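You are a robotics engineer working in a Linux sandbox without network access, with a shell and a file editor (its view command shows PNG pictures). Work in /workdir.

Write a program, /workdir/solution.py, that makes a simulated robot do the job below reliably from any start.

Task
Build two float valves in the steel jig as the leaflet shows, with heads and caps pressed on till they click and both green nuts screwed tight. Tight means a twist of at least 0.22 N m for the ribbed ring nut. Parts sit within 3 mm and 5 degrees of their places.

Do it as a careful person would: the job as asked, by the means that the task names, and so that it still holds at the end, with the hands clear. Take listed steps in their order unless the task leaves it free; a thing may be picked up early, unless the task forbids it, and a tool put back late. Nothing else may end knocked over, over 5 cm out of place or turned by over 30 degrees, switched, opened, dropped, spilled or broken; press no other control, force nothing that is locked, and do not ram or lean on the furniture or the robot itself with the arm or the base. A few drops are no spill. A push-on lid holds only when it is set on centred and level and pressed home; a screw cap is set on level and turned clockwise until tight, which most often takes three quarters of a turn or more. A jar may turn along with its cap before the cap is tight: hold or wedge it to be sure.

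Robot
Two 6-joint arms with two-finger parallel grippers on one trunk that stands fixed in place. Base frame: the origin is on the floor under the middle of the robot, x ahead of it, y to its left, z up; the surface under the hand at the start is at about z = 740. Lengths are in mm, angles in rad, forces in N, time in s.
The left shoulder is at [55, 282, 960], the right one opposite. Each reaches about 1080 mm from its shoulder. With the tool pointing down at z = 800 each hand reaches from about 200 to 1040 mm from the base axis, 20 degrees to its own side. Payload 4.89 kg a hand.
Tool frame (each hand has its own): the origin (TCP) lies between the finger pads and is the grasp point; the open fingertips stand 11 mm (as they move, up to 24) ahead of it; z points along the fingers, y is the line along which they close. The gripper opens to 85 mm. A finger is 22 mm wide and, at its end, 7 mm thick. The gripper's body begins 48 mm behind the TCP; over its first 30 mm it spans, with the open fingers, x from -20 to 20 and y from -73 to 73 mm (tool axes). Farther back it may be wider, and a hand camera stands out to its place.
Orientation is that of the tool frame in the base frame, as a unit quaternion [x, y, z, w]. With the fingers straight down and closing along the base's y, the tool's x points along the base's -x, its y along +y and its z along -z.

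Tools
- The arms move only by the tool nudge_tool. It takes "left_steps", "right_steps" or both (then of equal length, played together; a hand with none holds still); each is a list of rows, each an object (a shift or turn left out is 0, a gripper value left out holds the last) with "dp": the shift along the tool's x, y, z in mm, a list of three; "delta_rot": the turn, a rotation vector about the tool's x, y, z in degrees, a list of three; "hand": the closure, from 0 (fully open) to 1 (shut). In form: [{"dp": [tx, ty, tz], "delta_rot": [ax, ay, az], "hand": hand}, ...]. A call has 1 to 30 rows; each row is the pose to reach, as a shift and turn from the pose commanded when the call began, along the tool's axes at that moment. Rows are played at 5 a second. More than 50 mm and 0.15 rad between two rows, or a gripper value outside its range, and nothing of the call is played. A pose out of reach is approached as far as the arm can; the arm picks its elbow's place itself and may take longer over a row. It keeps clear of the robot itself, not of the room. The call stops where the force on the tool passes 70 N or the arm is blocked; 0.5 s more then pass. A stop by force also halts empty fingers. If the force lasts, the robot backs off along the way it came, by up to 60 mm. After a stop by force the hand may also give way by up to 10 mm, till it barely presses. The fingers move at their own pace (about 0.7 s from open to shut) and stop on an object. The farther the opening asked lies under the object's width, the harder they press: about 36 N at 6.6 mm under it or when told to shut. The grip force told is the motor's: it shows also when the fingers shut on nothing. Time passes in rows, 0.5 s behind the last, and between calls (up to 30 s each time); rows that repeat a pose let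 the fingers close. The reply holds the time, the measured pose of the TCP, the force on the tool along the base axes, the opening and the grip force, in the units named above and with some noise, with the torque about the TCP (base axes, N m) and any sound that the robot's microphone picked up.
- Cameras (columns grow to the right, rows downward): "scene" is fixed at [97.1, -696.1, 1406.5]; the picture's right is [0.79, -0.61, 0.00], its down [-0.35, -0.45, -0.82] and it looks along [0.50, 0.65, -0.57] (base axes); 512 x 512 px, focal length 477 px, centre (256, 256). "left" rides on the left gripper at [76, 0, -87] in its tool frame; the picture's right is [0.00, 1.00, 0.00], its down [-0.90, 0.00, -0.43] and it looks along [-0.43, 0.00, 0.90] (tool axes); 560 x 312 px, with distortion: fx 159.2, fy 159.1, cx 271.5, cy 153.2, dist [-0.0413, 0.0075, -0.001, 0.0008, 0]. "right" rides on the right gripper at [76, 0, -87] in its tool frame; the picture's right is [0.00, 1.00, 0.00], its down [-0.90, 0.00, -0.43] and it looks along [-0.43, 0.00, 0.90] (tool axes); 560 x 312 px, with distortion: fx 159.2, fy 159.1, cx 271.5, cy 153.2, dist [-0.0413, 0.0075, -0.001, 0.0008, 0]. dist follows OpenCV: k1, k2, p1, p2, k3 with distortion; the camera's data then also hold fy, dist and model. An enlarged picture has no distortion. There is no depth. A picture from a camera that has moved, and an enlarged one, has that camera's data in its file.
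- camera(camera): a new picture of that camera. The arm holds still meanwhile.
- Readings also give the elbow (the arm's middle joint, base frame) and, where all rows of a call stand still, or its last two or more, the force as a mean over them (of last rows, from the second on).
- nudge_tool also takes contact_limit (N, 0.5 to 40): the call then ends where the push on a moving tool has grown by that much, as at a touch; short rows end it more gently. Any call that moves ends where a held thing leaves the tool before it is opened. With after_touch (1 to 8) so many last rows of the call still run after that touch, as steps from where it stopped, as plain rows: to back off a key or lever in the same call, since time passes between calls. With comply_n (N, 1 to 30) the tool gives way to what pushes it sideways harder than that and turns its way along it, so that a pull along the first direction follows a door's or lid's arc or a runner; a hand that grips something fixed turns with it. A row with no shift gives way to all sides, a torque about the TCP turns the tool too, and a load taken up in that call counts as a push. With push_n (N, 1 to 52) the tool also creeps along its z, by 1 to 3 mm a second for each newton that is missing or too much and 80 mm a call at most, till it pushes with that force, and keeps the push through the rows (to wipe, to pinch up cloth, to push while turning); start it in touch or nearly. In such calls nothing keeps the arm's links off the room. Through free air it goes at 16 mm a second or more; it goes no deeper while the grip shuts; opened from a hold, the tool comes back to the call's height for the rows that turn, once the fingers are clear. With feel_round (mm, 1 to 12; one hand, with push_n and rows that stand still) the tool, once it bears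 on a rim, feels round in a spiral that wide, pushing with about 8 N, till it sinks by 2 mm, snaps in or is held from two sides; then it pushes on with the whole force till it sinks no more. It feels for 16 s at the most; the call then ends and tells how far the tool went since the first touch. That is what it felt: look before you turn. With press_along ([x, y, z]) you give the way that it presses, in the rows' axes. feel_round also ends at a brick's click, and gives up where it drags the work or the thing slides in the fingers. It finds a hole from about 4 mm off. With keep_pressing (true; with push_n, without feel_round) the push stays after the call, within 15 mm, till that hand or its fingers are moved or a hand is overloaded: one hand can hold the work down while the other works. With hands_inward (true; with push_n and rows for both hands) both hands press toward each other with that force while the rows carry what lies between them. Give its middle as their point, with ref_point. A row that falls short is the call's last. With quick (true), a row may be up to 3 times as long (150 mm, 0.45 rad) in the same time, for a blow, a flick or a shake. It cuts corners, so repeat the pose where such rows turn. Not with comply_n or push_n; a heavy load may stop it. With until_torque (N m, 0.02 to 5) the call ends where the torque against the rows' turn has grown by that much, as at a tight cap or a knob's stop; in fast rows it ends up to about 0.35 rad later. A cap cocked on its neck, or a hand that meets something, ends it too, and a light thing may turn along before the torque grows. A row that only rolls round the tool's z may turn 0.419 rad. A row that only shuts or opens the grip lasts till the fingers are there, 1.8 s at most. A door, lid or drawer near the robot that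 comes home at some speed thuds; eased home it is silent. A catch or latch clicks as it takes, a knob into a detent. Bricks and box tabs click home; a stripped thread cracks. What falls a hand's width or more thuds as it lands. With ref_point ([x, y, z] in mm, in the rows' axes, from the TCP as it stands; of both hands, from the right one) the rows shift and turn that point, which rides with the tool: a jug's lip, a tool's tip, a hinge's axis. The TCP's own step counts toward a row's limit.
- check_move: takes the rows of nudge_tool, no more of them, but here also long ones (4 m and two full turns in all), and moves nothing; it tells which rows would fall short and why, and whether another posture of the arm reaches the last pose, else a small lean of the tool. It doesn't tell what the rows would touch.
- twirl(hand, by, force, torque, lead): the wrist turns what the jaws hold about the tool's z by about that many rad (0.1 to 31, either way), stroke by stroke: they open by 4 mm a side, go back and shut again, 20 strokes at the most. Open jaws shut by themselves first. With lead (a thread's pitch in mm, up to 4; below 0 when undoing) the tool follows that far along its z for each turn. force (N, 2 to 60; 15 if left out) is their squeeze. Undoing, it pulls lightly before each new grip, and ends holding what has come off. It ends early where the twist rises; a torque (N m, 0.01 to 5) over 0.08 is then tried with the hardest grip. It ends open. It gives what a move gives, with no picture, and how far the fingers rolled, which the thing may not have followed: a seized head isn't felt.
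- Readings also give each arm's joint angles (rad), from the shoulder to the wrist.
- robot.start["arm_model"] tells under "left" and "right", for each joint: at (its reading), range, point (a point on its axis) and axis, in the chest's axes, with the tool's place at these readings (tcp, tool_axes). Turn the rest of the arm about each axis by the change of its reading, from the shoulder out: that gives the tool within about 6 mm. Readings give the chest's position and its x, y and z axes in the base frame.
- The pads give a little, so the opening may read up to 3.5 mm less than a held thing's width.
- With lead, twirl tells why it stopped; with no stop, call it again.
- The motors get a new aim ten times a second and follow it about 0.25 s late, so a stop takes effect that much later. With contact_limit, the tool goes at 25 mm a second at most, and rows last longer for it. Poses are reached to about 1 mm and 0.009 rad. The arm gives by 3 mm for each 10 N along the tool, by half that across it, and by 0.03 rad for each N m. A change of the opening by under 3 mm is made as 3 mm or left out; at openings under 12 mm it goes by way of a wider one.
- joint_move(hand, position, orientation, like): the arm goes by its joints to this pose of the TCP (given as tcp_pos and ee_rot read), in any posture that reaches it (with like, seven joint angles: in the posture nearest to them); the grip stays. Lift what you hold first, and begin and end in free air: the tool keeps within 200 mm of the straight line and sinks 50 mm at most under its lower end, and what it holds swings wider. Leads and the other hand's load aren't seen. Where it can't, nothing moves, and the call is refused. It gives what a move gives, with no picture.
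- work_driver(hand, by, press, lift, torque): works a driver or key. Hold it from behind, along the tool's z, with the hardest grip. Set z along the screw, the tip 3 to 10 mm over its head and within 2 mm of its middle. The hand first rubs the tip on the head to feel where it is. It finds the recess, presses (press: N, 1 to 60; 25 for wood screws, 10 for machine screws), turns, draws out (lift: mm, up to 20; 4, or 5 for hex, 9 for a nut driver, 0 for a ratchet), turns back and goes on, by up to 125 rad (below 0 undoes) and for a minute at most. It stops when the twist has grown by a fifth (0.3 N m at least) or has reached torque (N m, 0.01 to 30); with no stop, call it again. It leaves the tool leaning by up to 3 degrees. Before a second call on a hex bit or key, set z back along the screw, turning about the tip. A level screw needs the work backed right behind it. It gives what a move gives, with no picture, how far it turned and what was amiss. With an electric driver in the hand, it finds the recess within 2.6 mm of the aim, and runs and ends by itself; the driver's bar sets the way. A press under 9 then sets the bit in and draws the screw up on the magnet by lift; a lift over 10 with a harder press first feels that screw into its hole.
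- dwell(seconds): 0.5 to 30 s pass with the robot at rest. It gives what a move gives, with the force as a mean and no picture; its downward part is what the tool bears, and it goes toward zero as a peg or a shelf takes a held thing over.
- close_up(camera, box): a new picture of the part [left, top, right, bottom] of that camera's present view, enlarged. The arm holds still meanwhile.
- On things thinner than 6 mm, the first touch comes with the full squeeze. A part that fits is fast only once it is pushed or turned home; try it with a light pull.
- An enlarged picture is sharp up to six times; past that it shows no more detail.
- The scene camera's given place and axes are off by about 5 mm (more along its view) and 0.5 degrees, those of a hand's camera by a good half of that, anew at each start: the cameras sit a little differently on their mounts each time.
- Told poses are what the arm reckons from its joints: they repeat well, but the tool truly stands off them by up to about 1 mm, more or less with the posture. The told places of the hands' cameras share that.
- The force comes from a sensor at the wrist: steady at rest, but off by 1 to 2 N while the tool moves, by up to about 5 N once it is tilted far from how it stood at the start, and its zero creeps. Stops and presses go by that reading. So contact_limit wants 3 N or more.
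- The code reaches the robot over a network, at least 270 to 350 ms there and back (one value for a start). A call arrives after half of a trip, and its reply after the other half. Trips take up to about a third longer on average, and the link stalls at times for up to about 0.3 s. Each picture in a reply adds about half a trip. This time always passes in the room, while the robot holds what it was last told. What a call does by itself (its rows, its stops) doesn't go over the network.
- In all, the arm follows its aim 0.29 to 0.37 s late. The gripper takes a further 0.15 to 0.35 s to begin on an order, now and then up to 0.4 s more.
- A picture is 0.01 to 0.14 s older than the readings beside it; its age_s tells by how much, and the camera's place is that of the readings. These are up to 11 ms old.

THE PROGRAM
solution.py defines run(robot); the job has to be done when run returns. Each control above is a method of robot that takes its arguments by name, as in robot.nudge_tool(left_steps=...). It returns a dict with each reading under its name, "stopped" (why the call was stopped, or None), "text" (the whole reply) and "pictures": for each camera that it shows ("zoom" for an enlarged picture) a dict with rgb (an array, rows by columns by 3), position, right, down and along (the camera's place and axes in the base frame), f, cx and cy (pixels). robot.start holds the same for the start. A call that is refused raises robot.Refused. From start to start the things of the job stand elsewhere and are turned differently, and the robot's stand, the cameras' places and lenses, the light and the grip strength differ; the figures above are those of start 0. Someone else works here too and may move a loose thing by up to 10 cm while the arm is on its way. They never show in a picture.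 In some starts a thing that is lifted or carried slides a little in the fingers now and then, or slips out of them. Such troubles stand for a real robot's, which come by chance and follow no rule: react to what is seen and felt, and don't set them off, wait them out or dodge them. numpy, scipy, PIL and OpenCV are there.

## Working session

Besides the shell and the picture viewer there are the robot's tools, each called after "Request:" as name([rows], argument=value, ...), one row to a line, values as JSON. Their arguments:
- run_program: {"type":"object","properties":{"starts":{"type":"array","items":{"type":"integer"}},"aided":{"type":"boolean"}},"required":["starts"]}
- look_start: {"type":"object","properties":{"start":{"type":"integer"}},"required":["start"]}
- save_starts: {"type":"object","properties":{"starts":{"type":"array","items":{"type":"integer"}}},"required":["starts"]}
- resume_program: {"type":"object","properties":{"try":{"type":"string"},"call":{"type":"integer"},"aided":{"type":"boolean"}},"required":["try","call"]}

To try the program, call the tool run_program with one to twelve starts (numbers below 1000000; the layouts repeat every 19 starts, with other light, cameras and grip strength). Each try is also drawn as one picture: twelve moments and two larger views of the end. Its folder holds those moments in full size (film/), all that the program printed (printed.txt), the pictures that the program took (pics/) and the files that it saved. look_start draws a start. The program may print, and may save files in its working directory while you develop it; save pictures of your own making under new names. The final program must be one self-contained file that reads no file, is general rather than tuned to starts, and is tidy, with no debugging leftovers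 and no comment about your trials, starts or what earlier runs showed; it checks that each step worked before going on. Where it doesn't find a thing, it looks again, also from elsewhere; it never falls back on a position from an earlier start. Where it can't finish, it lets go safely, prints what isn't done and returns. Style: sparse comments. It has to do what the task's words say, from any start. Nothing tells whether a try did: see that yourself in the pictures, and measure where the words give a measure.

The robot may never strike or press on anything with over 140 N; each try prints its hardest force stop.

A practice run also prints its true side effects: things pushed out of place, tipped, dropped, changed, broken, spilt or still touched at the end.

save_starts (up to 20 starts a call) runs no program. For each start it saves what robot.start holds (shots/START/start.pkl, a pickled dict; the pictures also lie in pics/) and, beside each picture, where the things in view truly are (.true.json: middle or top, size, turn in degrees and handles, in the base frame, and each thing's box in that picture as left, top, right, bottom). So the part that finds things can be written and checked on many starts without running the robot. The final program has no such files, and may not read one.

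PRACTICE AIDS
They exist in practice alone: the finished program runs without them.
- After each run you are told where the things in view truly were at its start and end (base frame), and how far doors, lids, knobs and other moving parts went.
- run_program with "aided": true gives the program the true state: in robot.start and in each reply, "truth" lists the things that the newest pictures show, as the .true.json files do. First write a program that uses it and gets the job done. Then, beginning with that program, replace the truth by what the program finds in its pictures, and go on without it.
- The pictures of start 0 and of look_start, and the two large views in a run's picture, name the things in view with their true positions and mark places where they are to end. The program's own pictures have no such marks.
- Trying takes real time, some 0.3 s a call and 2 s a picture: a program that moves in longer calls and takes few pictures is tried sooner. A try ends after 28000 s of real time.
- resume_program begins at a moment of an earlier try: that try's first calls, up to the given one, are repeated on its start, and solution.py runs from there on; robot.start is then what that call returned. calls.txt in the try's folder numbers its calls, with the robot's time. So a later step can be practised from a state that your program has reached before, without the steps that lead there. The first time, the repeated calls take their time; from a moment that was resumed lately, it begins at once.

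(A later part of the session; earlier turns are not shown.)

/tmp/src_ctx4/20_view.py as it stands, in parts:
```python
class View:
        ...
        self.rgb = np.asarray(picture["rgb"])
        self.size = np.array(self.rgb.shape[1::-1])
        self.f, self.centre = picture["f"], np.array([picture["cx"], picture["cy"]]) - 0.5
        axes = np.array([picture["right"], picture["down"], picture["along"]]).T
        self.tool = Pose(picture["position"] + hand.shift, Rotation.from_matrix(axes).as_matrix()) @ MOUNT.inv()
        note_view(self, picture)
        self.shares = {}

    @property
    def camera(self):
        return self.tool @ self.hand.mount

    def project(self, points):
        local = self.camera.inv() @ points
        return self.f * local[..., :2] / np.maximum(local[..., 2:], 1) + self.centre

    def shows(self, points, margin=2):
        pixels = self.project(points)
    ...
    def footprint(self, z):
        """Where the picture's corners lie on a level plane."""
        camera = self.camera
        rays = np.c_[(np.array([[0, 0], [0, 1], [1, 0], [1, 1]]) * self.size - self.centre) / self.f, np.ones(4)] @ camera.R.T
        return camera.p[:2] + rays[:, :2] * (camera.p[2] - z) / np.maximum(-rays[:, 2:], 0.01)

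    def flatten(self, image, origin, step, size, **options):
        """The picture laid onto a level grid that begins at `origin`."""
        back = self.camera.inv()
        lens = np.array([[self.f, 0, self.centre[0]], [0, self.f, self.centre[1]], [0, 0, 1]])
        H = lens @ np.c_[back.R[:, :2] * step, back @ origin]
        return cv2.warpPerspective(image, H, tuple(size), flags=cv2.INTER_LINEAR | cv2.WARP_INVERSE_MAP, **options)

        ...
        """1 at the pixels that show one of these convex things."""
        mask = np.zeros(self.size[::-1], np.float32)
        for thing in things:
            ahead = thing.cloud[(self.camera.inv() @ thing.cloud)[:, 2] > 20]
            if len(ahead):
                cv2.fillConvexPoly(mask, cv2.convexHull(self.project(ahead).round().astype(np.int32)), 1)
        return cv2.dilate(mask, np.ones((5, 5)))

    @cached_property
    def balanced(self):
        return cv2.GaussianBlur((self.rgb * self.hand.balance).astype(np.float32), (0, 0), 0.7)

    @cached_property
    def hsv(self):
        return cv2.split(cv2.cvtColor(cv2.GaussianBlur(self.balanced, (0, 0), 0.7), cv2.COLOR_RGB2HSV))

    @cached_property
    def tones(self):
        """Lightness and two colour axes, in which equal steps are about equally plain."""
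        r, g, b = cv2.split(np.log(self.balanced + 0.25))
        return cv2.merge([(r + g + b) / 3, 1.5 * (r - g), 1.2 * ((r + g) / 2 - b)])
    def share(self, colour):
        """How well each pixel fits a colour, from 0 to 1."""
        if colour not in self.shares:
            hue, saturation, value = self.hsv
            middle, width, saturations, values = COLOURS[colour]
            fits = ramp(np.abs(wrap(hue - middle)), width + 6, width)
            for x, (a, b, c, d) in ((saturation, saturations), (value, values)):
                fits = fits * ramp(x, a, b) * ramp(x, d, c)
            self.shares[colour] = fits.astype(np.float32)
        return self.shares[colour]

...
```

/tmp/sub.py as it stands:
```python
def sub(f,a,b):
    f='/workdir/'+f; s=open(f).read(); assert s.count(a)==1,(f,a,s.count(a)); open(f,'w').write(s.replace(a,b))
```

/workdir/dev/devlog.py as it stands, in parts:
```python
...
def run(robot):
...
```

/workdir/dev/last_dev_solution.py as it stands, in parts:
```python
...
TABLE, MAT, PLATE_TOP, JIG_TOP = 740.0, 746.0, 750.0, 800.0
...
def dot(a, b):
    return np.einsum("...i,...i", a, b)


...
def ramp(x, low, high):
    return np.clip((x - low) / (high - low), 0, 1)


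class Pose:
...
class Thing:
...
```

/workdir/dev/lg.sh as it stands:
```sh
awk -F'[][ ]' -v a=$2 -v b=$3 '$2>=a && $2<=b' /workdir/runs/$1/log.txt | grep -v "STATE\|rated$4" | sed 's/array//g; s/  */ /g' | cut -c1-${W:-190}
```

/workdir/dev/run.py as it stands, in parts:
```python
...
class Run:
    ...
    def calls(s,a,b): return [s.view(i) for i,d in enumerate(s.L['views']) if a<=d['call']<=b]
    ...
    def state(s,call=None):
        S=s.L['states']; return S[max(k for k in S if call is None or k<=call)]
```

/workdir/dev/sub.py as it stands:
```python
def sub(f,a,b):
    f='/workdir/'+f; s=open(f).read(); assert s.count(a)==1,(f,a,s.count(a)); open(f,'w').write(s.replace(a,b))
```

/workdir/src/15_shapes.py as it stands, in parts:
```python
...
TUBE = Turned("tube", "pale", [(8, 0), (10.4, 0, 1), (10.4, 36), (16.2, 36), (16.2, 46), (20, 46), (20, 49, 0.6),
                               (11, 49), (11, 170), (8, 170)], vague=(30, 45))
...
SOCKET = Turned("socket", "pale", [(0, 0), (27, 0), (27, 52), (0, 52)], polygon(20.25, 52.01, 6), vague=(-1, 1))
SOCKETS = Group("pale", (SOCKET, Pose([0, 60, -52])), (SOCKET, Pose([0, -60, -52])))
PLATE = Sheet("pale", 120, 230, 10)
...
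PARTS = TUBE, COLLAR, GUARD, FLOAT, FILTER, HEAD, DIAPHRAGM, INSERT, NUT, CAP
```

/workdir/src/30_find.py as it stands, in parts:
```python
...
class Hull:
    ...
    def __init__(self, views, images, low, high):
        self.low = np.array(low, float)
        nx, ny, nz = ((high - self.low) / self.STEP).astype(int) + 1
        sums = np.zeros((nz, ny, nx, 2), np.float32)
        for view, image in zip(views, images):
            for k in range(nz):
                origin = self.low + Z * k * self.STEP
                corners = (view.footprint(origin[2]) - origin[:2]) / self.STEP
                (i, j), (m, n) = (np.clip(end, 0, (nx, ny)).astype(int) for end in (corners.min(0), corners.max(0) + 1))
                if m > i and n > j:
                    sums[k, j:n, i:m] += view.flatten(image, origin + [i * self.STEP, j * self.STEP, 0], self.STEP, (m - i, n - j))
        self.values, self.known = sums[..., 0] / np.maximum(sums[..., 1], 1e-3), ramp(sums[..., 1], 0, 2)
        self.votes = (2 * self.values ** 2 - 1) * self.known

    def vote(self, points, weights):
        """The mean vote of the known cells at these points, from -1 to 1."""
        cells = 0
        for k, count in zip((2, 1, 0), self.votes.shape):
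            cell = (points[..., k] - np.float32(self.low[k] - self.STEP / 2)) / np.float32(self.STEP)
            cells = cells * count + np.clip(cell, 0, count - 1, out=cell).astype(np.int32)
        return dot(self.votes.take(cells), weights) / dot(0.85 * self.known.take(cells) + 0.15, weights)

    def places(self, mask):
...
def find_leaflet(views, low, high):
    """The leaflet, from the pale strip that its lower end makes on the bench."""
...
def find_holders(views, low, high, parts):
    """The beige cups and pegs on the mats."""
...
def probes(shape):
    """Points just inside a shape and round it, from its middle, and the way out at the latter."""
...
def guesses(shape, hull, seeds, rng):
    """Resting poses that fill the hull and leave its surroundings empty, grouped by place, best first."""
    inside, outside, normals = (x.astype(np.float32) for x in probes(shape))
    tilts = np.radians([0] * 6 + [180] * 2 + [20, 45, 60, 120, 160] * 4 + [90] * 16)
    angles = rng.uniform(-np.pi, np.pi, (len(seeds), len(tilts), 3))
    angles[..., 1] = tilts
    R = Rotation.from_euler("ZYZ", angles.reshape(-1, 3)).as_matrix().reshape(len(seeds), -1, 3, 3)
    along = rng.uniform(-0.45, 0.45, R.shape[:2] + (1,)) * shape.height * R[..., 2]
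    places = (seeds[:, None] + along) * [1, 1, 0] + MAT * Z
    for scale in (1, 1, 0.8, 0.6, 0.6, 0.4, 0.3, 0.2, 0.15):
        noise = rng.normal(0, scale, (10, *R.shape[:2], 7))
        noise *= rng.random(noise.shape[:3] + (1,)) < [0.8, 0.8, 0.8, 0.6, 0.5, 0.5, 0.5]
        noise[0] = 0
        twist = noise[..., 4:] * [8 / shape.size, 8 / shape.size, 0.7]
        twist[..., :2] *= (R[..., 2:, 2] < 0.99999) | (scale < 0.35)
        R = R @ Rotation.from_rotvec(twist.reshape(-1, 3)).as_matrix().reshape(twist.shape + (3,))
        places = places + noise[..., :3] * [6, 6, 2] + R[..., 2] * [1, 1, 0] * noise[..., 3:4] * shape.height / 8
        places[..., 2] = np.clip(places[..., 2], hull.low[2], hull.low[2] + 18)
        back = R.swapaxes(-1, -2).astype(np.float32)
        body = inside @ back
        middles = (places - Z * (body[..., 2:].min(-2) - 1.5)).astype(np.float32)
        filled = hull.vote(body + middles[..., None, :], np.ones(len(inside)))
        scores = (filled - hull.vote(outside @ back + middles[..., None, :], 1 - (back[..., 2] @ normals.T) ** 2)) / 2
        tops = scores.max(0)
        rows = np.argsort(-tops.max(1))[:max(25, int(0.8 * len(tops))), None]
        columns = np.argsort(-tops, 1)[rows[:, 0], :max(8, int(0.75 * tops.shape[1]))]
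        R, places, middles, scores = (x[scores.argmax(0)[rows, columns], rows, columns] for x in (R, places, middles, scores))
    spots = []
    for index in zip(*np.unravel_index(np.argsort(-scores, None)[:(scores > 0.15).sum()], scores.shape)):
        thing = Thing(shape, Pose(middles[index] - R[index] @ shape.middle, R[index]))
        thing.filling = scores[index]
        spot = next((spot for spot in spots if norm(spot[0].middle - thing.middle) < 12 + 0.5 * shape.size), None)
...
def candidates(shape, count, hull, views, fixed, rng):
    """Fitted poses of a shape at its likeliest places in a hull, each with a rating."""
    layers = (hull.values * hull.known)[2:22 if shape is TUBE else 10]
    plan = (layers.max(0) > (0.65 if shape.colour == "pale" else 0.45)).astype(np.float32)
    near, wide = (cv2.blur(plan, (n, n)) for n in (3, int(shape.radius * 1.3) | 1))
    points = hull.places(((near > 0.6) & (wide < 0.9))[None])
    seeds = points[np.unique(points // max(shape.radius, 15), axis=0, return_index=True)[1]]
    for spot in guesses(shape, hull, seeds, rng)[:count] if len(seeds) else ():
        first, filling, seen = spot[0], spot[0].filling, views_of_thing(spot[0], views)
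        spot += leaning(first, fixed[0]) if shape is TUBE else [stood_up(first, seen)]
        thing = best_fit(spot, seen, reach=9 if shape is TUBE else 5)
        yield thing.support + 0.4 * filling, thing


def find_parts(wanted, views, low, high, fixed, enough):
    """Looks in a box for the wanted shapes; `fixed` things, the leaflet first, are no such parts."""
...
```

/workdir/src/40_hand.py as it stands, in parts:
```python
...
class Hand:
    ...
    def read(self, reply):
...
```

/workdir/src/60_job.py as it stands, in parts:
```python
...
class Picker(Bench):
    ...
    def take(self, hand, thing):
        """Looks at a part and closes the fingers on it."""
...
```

```bash
cd /workdir && cat > /tmp/e.py <<'EOF'
exec(open('/workdir/dev/sub.py').read())
sub('src/30_find.py', '''        sums = np.zeros((nz, ny, nx, 2), np.float32)
        for view, image in zip(views, images):
            for k in range(nz):
                origin = self.low + Z * k * self.STEP
                corners = (view.footprint(origin[2]) - origin[:2]) / self.STEP
                (i, j), (m, n) = (np.clip(end, 0, (nx, ny)).astype(int) for end in (corners.min(0), corners.max(0) + 1))
                if m > i and n > j:
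                    sums[k, j:n, i:m] += view.flatten(image, origin + [i * self.STEP, j * self.STEP, 0], self.STEP, (m - i, n - j))
        self.values, self.known = sums[..., 0] / np.maximum(sums[..., 1], 1e-3), ramp(sums[..., 1], 0, 2)
        self.votes = (2 * self.values ** 2 - 1) * self.known
''', '''        self.values, self.known = np.zeros((2, nz, ny, nx), np.float32)
        for k in range(nz):
            origin, sums = self.low + Z * k * self.STEP, np.zeros((ny, nx, 2), np.float32)
            for view, image in zip(views, images):
                corners = (view.footprint(origin[2]) - origin[:2]) / self.STEP
                (i, j), (m, n) = (np.clip(end, 0, (nx, ny)).astype(int) for end in (corners.min(0), corners.max(0) + 1))
                if m > i and n > j:
                    sums[j:n, i:m] += view.flatten(image, origin + np.array([i, j, 0]) * self.STEP, self.STEP, (m - i, n - j))
            self.values[k], self.known[k] = sums[..., 0] / np.maximum(sums[..., 1], 1e-3), ramp(sums[..., 1], 0, 2)
''')
sub('src/30_find.py', '''zip((2, 1, 0), self.votes.shape):''', '''zip((2, 1, 0), self.known.shape):''')
sub('src/30_find.py', '''        return dot(self.votes.take(cells), weights) / dot(0.85 * self.known.take(cells) + 0.15, weights)
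''', '''        known = self.known.take(cells)
        return dot((2 * self.values.take(cells) ** 2 - 1) * known, weights) / dot(0.85 * known + 0.15, weights)
''')
sub('src/30_find.py', '''    """Resting poses that fill the hull and leave its surroundings empty, grouped by place, best first."""
    inside, outside, normals = (x.astype(np.float32) for x in probes(shape))
''', '''    """Resting poses that fill the hull and leave its surroundings empty, grouped by place, best first."""
    def rate(R, places):
        back = R.swapaxes(-1, -2).astype(np.float32)
        body = inside @ back
        middles = (places - Z * (body[..., 2:].min(-2) - 1.5)).astype(np.float32)
        filled = hull.vote(body + middles[..., None, :], np.ones(len(inside)))
        around = hull.vote(outside @ back + middles[..., None, :], 1 - (back[..., 2] @ normals.T) ** 2)
        return middles, (filled - around) / 2
    inside, outside, normals = (x.astype(np.float32) for x in probes(shape))
''')
sub('src/30_find.py', '''        back = R.swapaxes(-1, -2).astype(np.float32)
        body = inside @ back
        middles = (places - Z * (body[..., 2:].min(-2) - 1.5)).astype(np.float32)
        filled = hull.vote(body + middles[..., None, :], np.ones(len(inside)))
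        scores = (filled - hull.vote(outside @ back + middles[..., None, :], 1 - (back[..., 2] @ normals.T) ** 2)) / 2
''', '''        middles, scores = map(np.array, zip(*map(rate, R, places)))
''')
sub('src/30_find.py', '''    layers = (hull.values * hull.known)[2:22 if shape is TUBE else 10]
    plan = (layers.max(0) > (0.65''', '''    layers = slice(2, 22 if shape is TUBE else 10)
    plan = ((hull.values[layers] * hull.known[layers]).max(0) > (0.65''')
sub('src/20_view.py', '''    @cached_property
    def balanced(self):''', '''    @property
    def balanced(self):''')
sub('src/20_view.py', '''    @cached_property
    def hsv(self):
        return cv2.split(cv2.cvtColor(cv2.GaussianBlur(self.balanced, (0, 0), 0.7), cv2.COLOR_RGB2HSV))

''', '')
sub('src/20_view.py', '''            hue, saturation, value = self.hsv
''', '''            hue, saturation, value = cv2.split(cv2.cvtColor(cv2.GaussianBlur(self.balanced, (0, 0), 0.7), cv2.COLOR_RGB2HSV))
''')
sub('src/20_view.py', '''            self.shares[colour] = fits.astype(np.float32)''', '''            self.shares = {colour: fits.astype(np.float32)}''')
EOF
python /tmp/e.py; cat > dev/t_mem.py <<'EOF'
exec(open('/workdir/dev/run.py').read())
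import resource
def mb(): return resource.getrusage(resource.RUSAGE_SELF).ru_maxrss//1024
R=Run(sys.argv[1]); S=R.state(86+5); first=min(k for k in R.L['states']); 
V=[v for v in R.calls(first,90) if v.f<400]; print(len(V),mb())
jig=Pose(*S['jig']); low=np.r_[jig.p[:2]+[-220,-640],TABLE]; high=jig.p[:2]+[400,640]
t0=time.time(); leaf=find_leaflet(V,low,high); print('leaf',mb())
fixed=[leaf,Thing(PLATE,jig@Pose([-60,0,-50]))]+[Thing(SOCKET,jig@p) for _,p in SOCKETS.members]
F=find_parts(PARTS*2,V,low,high,fixed,lambda t:0.73); print(len(F),mb(),time.time()-t0)
H=find_holders(V,low,high,F); print(len(H),mb(),time.time()-t0)
EOF
OMP_NUM_THREADS=1 python dev/t_mem.py 036_start44; W=220 bash dev/lg.sh 036_start54 545 626 "\| way "
```

```text
20 101
leaf 171
20 273 24.225651741027832
6 273 27.732901334762573
[548 948s] reply left [661.1 -30.5 974.6] F [-0.1 1. -0.2] open 40.3 stopped in row 10 (left hand): the force on the tool changed by as much as was asked; the commanded pose now l 
[548 948s] set on head left bottom [661. -30.4 913.4] seat 909 drop -2.0 [-0.1 1. -0.2]
[549 950s] press 1.5 [661.2 -30.5 974.6] [-0.4 1.1 2.6]
[550 951s] press 3.0 [661.1 -30.5 974.6] [-0.7 1.3 6.3]
[551 952s] press 4.5 [661.1 -30.5 974.6] [-0.9 1.5 8.3]
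[552 954s] press 6.0 [661.2 -30.5 974.6] [-1.2 1.3 10.3]
[553 955s] press 7.5 [661.3 -30.6 974.3] [-1.5 1.8 13.3]
[554 956s] press 9.0 [661.7 -30.6 974. ] [-1. 1.7 15. ]
[555 958s] press 10.5 [661.7 -30.6 973.6] [-1.2 1.5 16.8]
[556 959s] press 12.0 [661.7 -30.7 973.5] [-1.4 1.4 19. ]
[557 961s] press 13.5 [661. -30.3 971.1] [-1.2 1.4 19.9]
[558 962s] press 15.0 [661.4 -30.5 971.1] [-1.6 1.8 21.7]
[559 963s] press 16.5 [661.2 -30.5 971.1] [-1.6 2.4 25.2]
[560 965s] press 18.0 [661.9 -30.9 971.2] [-2.2 2. 27.4]
[561 966s] press 19.5 [661.4 -30.7 971.2] [-1.8 2.4 31. ]
[562 967s] press 21.0 [661.1 -31. 971.1] [-1.5 3.1 33. ]
[563 969s] press 22.5 [662.2 -31.1 971. ] [-2.2 3.1 34.7]
[564 970s] press 24.0 [662.2 -31.4 971. ] [-1.9 3.8 38.3]
[565 972s] press 25.5 [661.9 -30.9 970.9] [-2.3 2.5 39.6]
[566 973s] press 27.0 [662.1 -31.4 970.8] [-2.3 3.8 43.4]
[568 976s] let go left [661.3 -30.4 970.9] 13.1 [0.3 0.7 0.2]
[572 985s] press 1.5 [661. -31.2 977. ] [-0.8 1.2 6.5]
[573 986s] press 3.0 [661.2 -31.3 976.9] [-0.7 1.1 8.1]
[574 988s] press 4.5 [661.2 -31.2 976.9] [-1. 1.5 11.8]
[575 989s] press 6.0 [661.3 -31.1 976.8] [-0.8 1.6 13.7]
[576 990s] press 7.5 [660.9 -30.8 976.7] [-0.8 1.6 17.5]
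[577 992s] press 9.0 [661.3 -31.2 976.8] [-1.1 1.5 19.7]
[578 993s] press 10.5 [661. -31. 976.8] [-1.3 1.7 23.3]
[579 994s] press 12.0 [661.6 -31.4 976.8] [-1.6 1.9 25.1]
[580 996s] press 13.5 [661.4 -31.2 976.8] [-2. 2. 29.3]
[581 997s] press 15.0 [661.3 -31.1 976.8] [-2.1 1.9 30.9]
[582 998s] press 16.5 [661.2 -31.1 976.8] [-2.4 2.4 35. ]
[583 1000s] press 18.0 [661.2 -31.1 976.7] [-2.5 2.4 37. ]
[584 1001s] press 19.5 [661.3 -31.2 976.7] [-2.9 2.3 40.5]
[585 1003s] press 21.0 [661.6 -31.3 976.7] [-2.6 2.6 42.4]
[586 1004s] press 22.5 [662. -31.5 976.8] [-3. 2.5 44.4]
[592 1012s] fit 68 inspect head [660.3 -30.2 935. ] tilt 0.37 support 0.67 latest 0.66
[592 1012s] inspect head left [-0.6 0.2 -0. ] 0.67 free [ 0.2 -0.2 -0.1] 1.82 0.73
[592 1012s] TROUBLE the head doesn't sit right on the left valve
[598 1020s] fit 69 locate head [660.4 -30.1 935.4] tilt 1.86 support 0.73 latest 0.71
[598 1020s] grip left head top 13 53 [659.6 -29.3 970.7] -0.19 1.86
[605 1031s] fit 70 take head [660.4 -30.2 935.5] tilt 1.87 support 0.72 latest 0.69
[611 1040s] fit 71 mate tube [661.8 -30.6 841.8] tilt 0.1 support 0.12 latest 0.12
[611 1040s] mate [661. -30.5 926.8] [661.9 -30.6 926.8]
[615 1045s] fit 72 mate tube [661. -30.4 841.8] tilt 0.03 support 0.09 latest 0.11
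[615 1045s] mate [661. -30.5 926.8] [661. -30.4 926.8]
[615 1045s] TROUBLE the tube of the left valve isn't at its place
[616 1049s] reply left [481.6 59.5 830.4] F [ 0.3 1.4 -0.1] open 41.2 snap
[625 1062s] fit 73 locate head [482.3 45.6 766. ] tilt 0.0 support 0.26 latest 0.32
[625 1062s] TROUBLE the head has gone from its place
```

```bash
cd /workdir && ls && wc -l src/*.py
```

```text
dev
pics
runs
shots
solution.py
src
start0
tr.py
  134 src/10_base.py
  220 src/15_shapes.py
   83 src/20_view.py
  188 src/25_fit.py
  321 src/30_find.py
  233 src/40_hand.py
  156 src/50_plan.py
  176 src/55_bench.py
  450 src/60_job.py
 1961 total
```

```bash
cd /workdir && cat src/10_base.py src/40_hand.py
```

```text
"""Builds two float valves in the steel jig, as the leaflet shows."""
from collections import namedtuple
from functools import cached_property, lru_cache
from itertools import cycle, product

import cv2
import numpy as np
from scipy.spatial import cKDTree
from scipy.spatial.transform import Rotation

X, Y, Z = np.eye(3)
DOWN = np.diag([-1.0, 1.0, -1.0])
TABLE, MAT, PLATE_TOP, JIG_TOP = 740.0, 746.0, 750.0, 800.0
norm = np.linalg.norm

# Hue and its tolerance, then where saturation and brightness fade in and out.
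COLOURS = {
    "red": (-1, 7, (0.22, 0.38, 2, 3), (0.1, 0.2, 8, 9)),
    "orange": (22, 8, (0.24, 0.38, 2, 3), (0.2, 0.35, 8, 9)),
    "yellow": (46, 8, (0.4, 0.55, 2, 3), (0.2, 0.35, 8, 9)),
    "green": (135, 20, (0.28, 0.42, 2, 3), (0.1, 0.2, 8, 9)),
    "blue": (218, 14, (0.38, 0.55, 2, 3), (0.1, 0.2, 8, 9)),
    "beige": (45, 18, (0.08, 0.13, 0.42, 0.55), (0.2, 0.35, 8, 9)),
    "pale": (0, 180, (-2, -1, 0.08, 0.135), (0.3, 0.45, 8, 9)),
    "black": (0, 180, (-2, -1, 0.13, 0.24), (-2, -1, 0.25, 0.38)),
}


class Trouble(Exception):
    """A step went wrong and may be tried again."""


class OutOfReach(Trouble):
    """A move was not begun, as there is no way for it."""


class Lost(Trouble):
    """Things near a place are not where they were thought to be."""

    def __init__(self, why, place):
        super().__init__(why)
        self.place = place


class Slipped(Lost):
    """A part has left the fingers."""

    def __init__(self, thing):
        super().__init__(f"the {thing.shape.name} slipped from the fingers", thing.middle)
        self.thing = thing


def unit(v):
    v = np.asarray(v, float)
    return v / np.maximum(norm(v, axis=-1, keepdims=True), 1e-9)


def dot(a, b):
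    return np.einsum("...i,...i", a, b)


def turn(axis, degrees):
    return cv2.Rodrigues(unit(axis) * np.radians(degrees))[0]


def spin(vector):
    return cv2.Rodrigues(np.asarray(vector, float))[0]


def rotvec(R):
    return Rotation.from_matrix(R).as_rotvec()


def angle(a, b):
    return np.degrees(np.arctan2(norm(np.cross(a, b)), np.dot(a, b)))


def swing(a, b):
    """The smallest rotation that takes direction a to b."""
    axis = np.cross(a, b)
    if norm(axis) < 1e-6:
        axis = np.cross(a, X if abs(a[0]) < 0.9 else Y)
    return turn(axis, angle(a, b))


def down(yaw):
    """The tool pointing down; at yaw 0 its camera is on the robot's side."""
    return turn(Z, yaw) @ DOWN


def heading(v):
    return np.degrees(np.arctan2(v[1], v[0]))


def wrap(degrees, period=360):
    return (degrees + period / 2) % period - period / 2


def ramp(x, low, high):
    return np.clip((x - low) / (high - low), 0, 1)


class Pose:
    def __init__(self, p, R=np.eye(3)):
        self.p, self.R = np.array(p, float), np.array(R, float)

    def __matmul__(self, other):
        if isinstance(other, Pose):
            return Pose(self.p + self.R @ other.p, self.R @ other.R)
        return np.asarray(other, float) @ self.R.T + self.p

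    def back(self, by):
        return Pose(self.p - by * self.axis, self.R)

    def inv(self):
        return Pose(-self.R.T @ self.p, self.R.T)

    def shifted(self, by):
        return Pose(self.p + by, self.R)

    def turned(self, R, about):
        return Pose(about + R @ (self.p - about), R @ self.R)

    @property
    def axis(self):
        return self.R[:, 2]


MOUNT = Pose([76, 0, -87], turn(Y, -25.44) @ turn(Z, 90))


def tip_ahead(opening):
    """How far the fingertips stand ahead of the TCP."""
    return 11 + 0.93 * (np.sqrt(57.1 ** 2 - (opening / 2 - 5) ** 2) - 43)


def roll_between(start, goal):
    return heading((swing(start.axis, goal.axis) @ start.R).T @ goal.R[:, 0])


def between(start, goal, roll, step, step_angle):
    lean = rotvec(swing(start.axis, goal.axis))
    total = np.hypot(np.degrees(norm(lean)), roll)
    n = int(np.ceil(max(norm(goal.p - start.p) / step, total / step_angle, 1e-6)))
    return [Pose(start.p + (goal.p - start.p) * t, spin(lean * t) @ start.R @ turn(Z, roll * t))
            for t in np.arange(1, n + 1) / n]


class Chain:
    """The arm's kinematics, from the model that the robot tells."""
    JOINTS = [0, 1, 3, 4, 5, 6]
    RADIUS = 62

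    def __init__(self, start, side):
        model = start["arm_model"][side]
        chest = Pose(start["chest position"], np.array(start["chest axes"]).T)
        self.at = np.array(model["at"])[self.JOINTS]
        self.range = np.array(model["range"])[self.JOINTS]
        self.points = chest @ np.array(model["point"])[self.JOINTS]
        self.axes = unit(np.array(model["axis"])[self.JOINTS] @ chest.R.T)
        self.tool = chest @ Pose(model["tcp"], np.array(model["tool_axes"]).T)

    def forward(self, q):
        link, points, axes = Pose([0, 0, 0]), [], []
        for point, axis, change in zip(self.points, self.axes, q - self.at):
            points.append(link @ point)
            axes.append(link.R @ axis)
            R = spin(axis * change)
            link = link @ Pose(point - R @ point, R)
        return link @ self.tool, np.array(points), np.array(axes)

    def balls(self, q):
        """Centres of balls that cover the forearm and the wrist."""
        tool, points, _ = self.forward(q)
        corners = [*points[2:5], tool.back(242).p, tool.back(190).p]
        return np.vstack([corners[1:4], *(line(a, b, 50) for a, b in zip(corners, corners[1:]))])

    def solve(self, goal, q):
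        for _ in range(25):
            tool, points, axes = self.forward(q)
            miss = np.r_[goal.p - tool.p, 200 * cv2.Rodrigues(goal.R @ tool.R.T)[0].ravel()]
            if norm(miss) < 1:
                return q
            J = np.vstack([np.cross(axes, tool.p - points).T, 200 * axes.T])
            step = np.linalg.solve(J.T @ J + 50 * np.eye(6), J.T @ miss)
            q = q + step * min(1, 0.4 / np.abs(step).max())
        return None

    def allows(self, q):
        inside = (q > self.range[:, 0] + 0.06).all() and (q < self.range[:, 1] - 0.06).all()
        return inside and abs(np.sin(q[4])) > 0.2 and q[2] > 0.25

    def follow(self, start, goal, q):
        """Joint angles at the goal and the roll (degrees) that gets there within the limits."""
        roll = roll_between(start, goal)
        for pose in between(start, goal, roll, 120, 25)[:-1] + [goal]:
            q = self.solve(pose, q)
            if q is None or not self.allows(np.r_[q[:5], 0]):
                return None
        for extra in (0, 2 * np.pi, -2 * np.pi):
            end = q + np.r_[np.zeros(5), extra * np.sign(self.axes[5] @ self.tool.axis)]
            if self.allows(end):
                return end, roll + np.degrees(extra)
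        return None

    def posture(self, goal):
        """Joint angles for a pose, or None if it is out of reach."""
        way = self.follow(self.tool, goal, self.at)
        return way and way[0]


class Hand:
    def __init__(self, robot, side):
        self.robot, self.side = robot, side
        self.sign = 1 if side == "left" else -1
        self.chain = Chain(robot.start, side)
        self.lens = {key: robot.start["pictures"][side][key] for key in ("position", "f", "cx", "cy", "dist")}
        self.mount, self.balance = MOUNT, np.ones(3)
        self.bias = self.shift = np.zeros(3)
        self.held = self.grip = self.width = None
        self.sounds = []
        self.read(robot.start)
        self.bias = self.lens["position"] - self.pose @ MOUNT.p
        self.aim = self.pose = self.pose.shifted(self.bias)

    def align(self, by):
        """Shifts this hand's idea of the base frame."""
        self.shift, self.bias = self.shift + by, self.bias + by
        self.aim, self.pose = self.aim.shifted(by), self.pose.shifted(by)

    @property
    def load(self):
        return Thing(self.held.shape, self.pose @ self.held.pose)

    @property
    def body(self):
        return Thing(gripper(round(self.opening)), self.pose)

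    def read(self, reply):
        def get(name):
            return np.array(reply[f"{self.side}_{name}"], float)
        self.pose = Pose(get("tcp_pos") + self.bias, Rotation.from_quat(get("ee_rot")).as_matrix())
        self.q = get("joint angles")[Chain.JOINTS]
        self.opening, self.squeeze = float(get("opening")), float(get("gripper_force"))
        self.force, self.torque = get("wrist_force"), get("wrist_torque")
        self.sounds += [reply["heard"]] if reply.get("heard") else []
        note_reply(self, reply)
        return reply

    def call(self, control, **arguments):
        try:
            return getattr(self.robot, control)(**arguments)
        except self.robot.Refused as refusal:
            raise Trouble(f"the robot refused {control}: {refusal}") from None

    def play(self, poses, opening=None, **options):
        """Plays rows and tells why they were stopped."""
        rows = []
        for pose in poses:
            row = self.aim.inv() @ pose
            rows.append({"dp": row.p.tolist(), "delta_rot": np.degrees(rotvec(row.R)).tolist()})
            if opening is not None:
                rows[-1]["hand"] = float(np.clip(1 - opening / 85, 0, 1))
        stopped = self.read(self.call("nudge_tool", **{self.side + "_steps": rows}, **options))["stopped"]
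        self.aim = poses[-1]
        off = self.aim.inv() @ self.pose
        astray = (norm(off.p) > 5 or norm(rotvec(off.R)) > 0.04) and norm(self.force) < 8
        if stopped or astray or "push_n" in options:
            note_short(self, off, stopped)
            self.aim = self.pose
        self.check_hold()
        return stopped

    def route(self, goals, step, step_angle=8):
        """The poses on the way through the goals, leg by leg."""
        legs, at, q = [], self.aim, self.q
        for goal in goals:
            way = self.chain.follow(at, goal, q)
            if way is None:
                raise OutOfReach(f"the {self.side} arm can't reach {goal.p.round()}")
            q, roll = way
            rolls_only = norm(goal.p - at.p) < 1e-6 and angle(at.axis, goal.axis) < 1e-3
            legs.append(between(at, goal, roll, step, 2 * step_angle if rolls_only else step_angle))
            at = goal
        return legs

    def reaches(self, goal):
        return self.chain.follow(self.aim, goal, self.q) is not None

    def move(self, *goals, opening=None, step=45):
        poses = [pose for leg in self.route(goals, step) for pose in leg + leg[-1:]]
        poses += poses[-1:]
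        while poses:
            n = next((i for i, pose in enumerate(poses[:30]) if norm(rotvec(self.aim.R.T @ pose.R)) > 2.7), 30)
            start, part, poses = self.aim, poses[:n], poses[n:]
            stopped = self.play(part, opening)
            pressed = not stopped and norm(self.force) > 14
            if stopped or pressed or norm(self.pose.p - part[-1].p) > 12:
                note("    BLOCKED", self.side, self.pose.p, part[-1].p, self.force, self.torque)
                if pressed:
                    self.play([*part[::-1], start][:5])
                raise Lost(f"the {self.side} arm met something on its way", part[-1].p)

    def settle(self, goal):
        """Goes to a pose in free air, to within the joints' stiction."""
        for _ in range(4):
            off = goal.inv() @ self.pose
            if norm(off.p[:2]) < 0.45 and abs(off.p[2]) < 0.8 and norm(rotvec(off.R)) < 0.005:
                break
            self.aim = self.pose
            self.move(goal, step=15)
        self.aim = self.pose

    def feel(self, goal, limit, step=5):
        """Goes slowly toward a pose; tells whether a touch ended the move."""
        poses = self.route([goal], step)[0]
        return any(self.play(poses[i:i + 30], contact_limit=limit) for i in range(0, len(poses), 30))

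    def press_till_click(self):
        """Presses down a little harder step by step, then takes the load off; tells whether it clicked."""
        start, free = self.aim, self.force[2]
        for depth in np.arange(1.5, 32, 1.5):
            if "snap" in self.sounds or self.force[2] - free > 40:
                break
            self.play([start.shifted(-Z * depth)] * 2)
            note("   press", depth, self.pose.p, self.force)
        self.play([Pose([*start.p[:2], self.pose.p[2]], start.R)] * 2)
        return "snap" in self.sounds

    def jaws(self, opening):
        self.play([self.aim] * 2, opening)

    def close_on(self, width):
        """Tells whether the fingers have met something of that width."""
        self.jaws(max(width - 12, 0))
        return abs(self.opening - width + 0.7) < 3 and self.squeeze > 5

    def release(self, opening):
        self.held = self.width = None
        self.jaws(opening)

    def check_hold(self):
        if self.held and (self.squeeze < 5 or self.opening < self.width - 5):
            lost, self.held, self.width = self.load, None, None
            raise Slipped(lost)

    def twirl(self, by, torque):
        """Screws what the jaws hold; tells how far they rolled and whether the torque was reached."""
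        reply = self.read(self.call("twirl", hand=self.side, by=by, force=25, torque=torque, lead=np.sign(by) * 2.0))
        self.aim = self.pose
        return abs(reply["fingers rolled"]), "torque asked" in (reply["stopped"] or "")

    def snap(self, box):
        picture = self.call("close_up", camera=self.side, box=[int(v) for v in box])["pictures"]["zoom"]
        return View(picture, self)

    def look(self, point, size):
        """An enlarged picture that shows about `size` mm round a point."""
        lens = self.lens
        x, y, depth = (self.pose @ self.mount).inv() @ point
        depth = max(depth, 30)
        r2 = min((x * x + y * y) / depth ** 2, 3)
        f = lens["f"] * (1 + lens["dist"][0] * r2 + lens["dist"][1] * r2 ** 2) / depth
        half = np.clip(size / 2 * f * np.sqrt(1 + r2), 26, 150)
        u = np.clip(lens["cx"] + f * x, half, 560 - half)
        v = np.clip(lens["cy"] + f * y, half, 312 - half)
        return self.snap([u - half, v - half, u + half, v + half])
```

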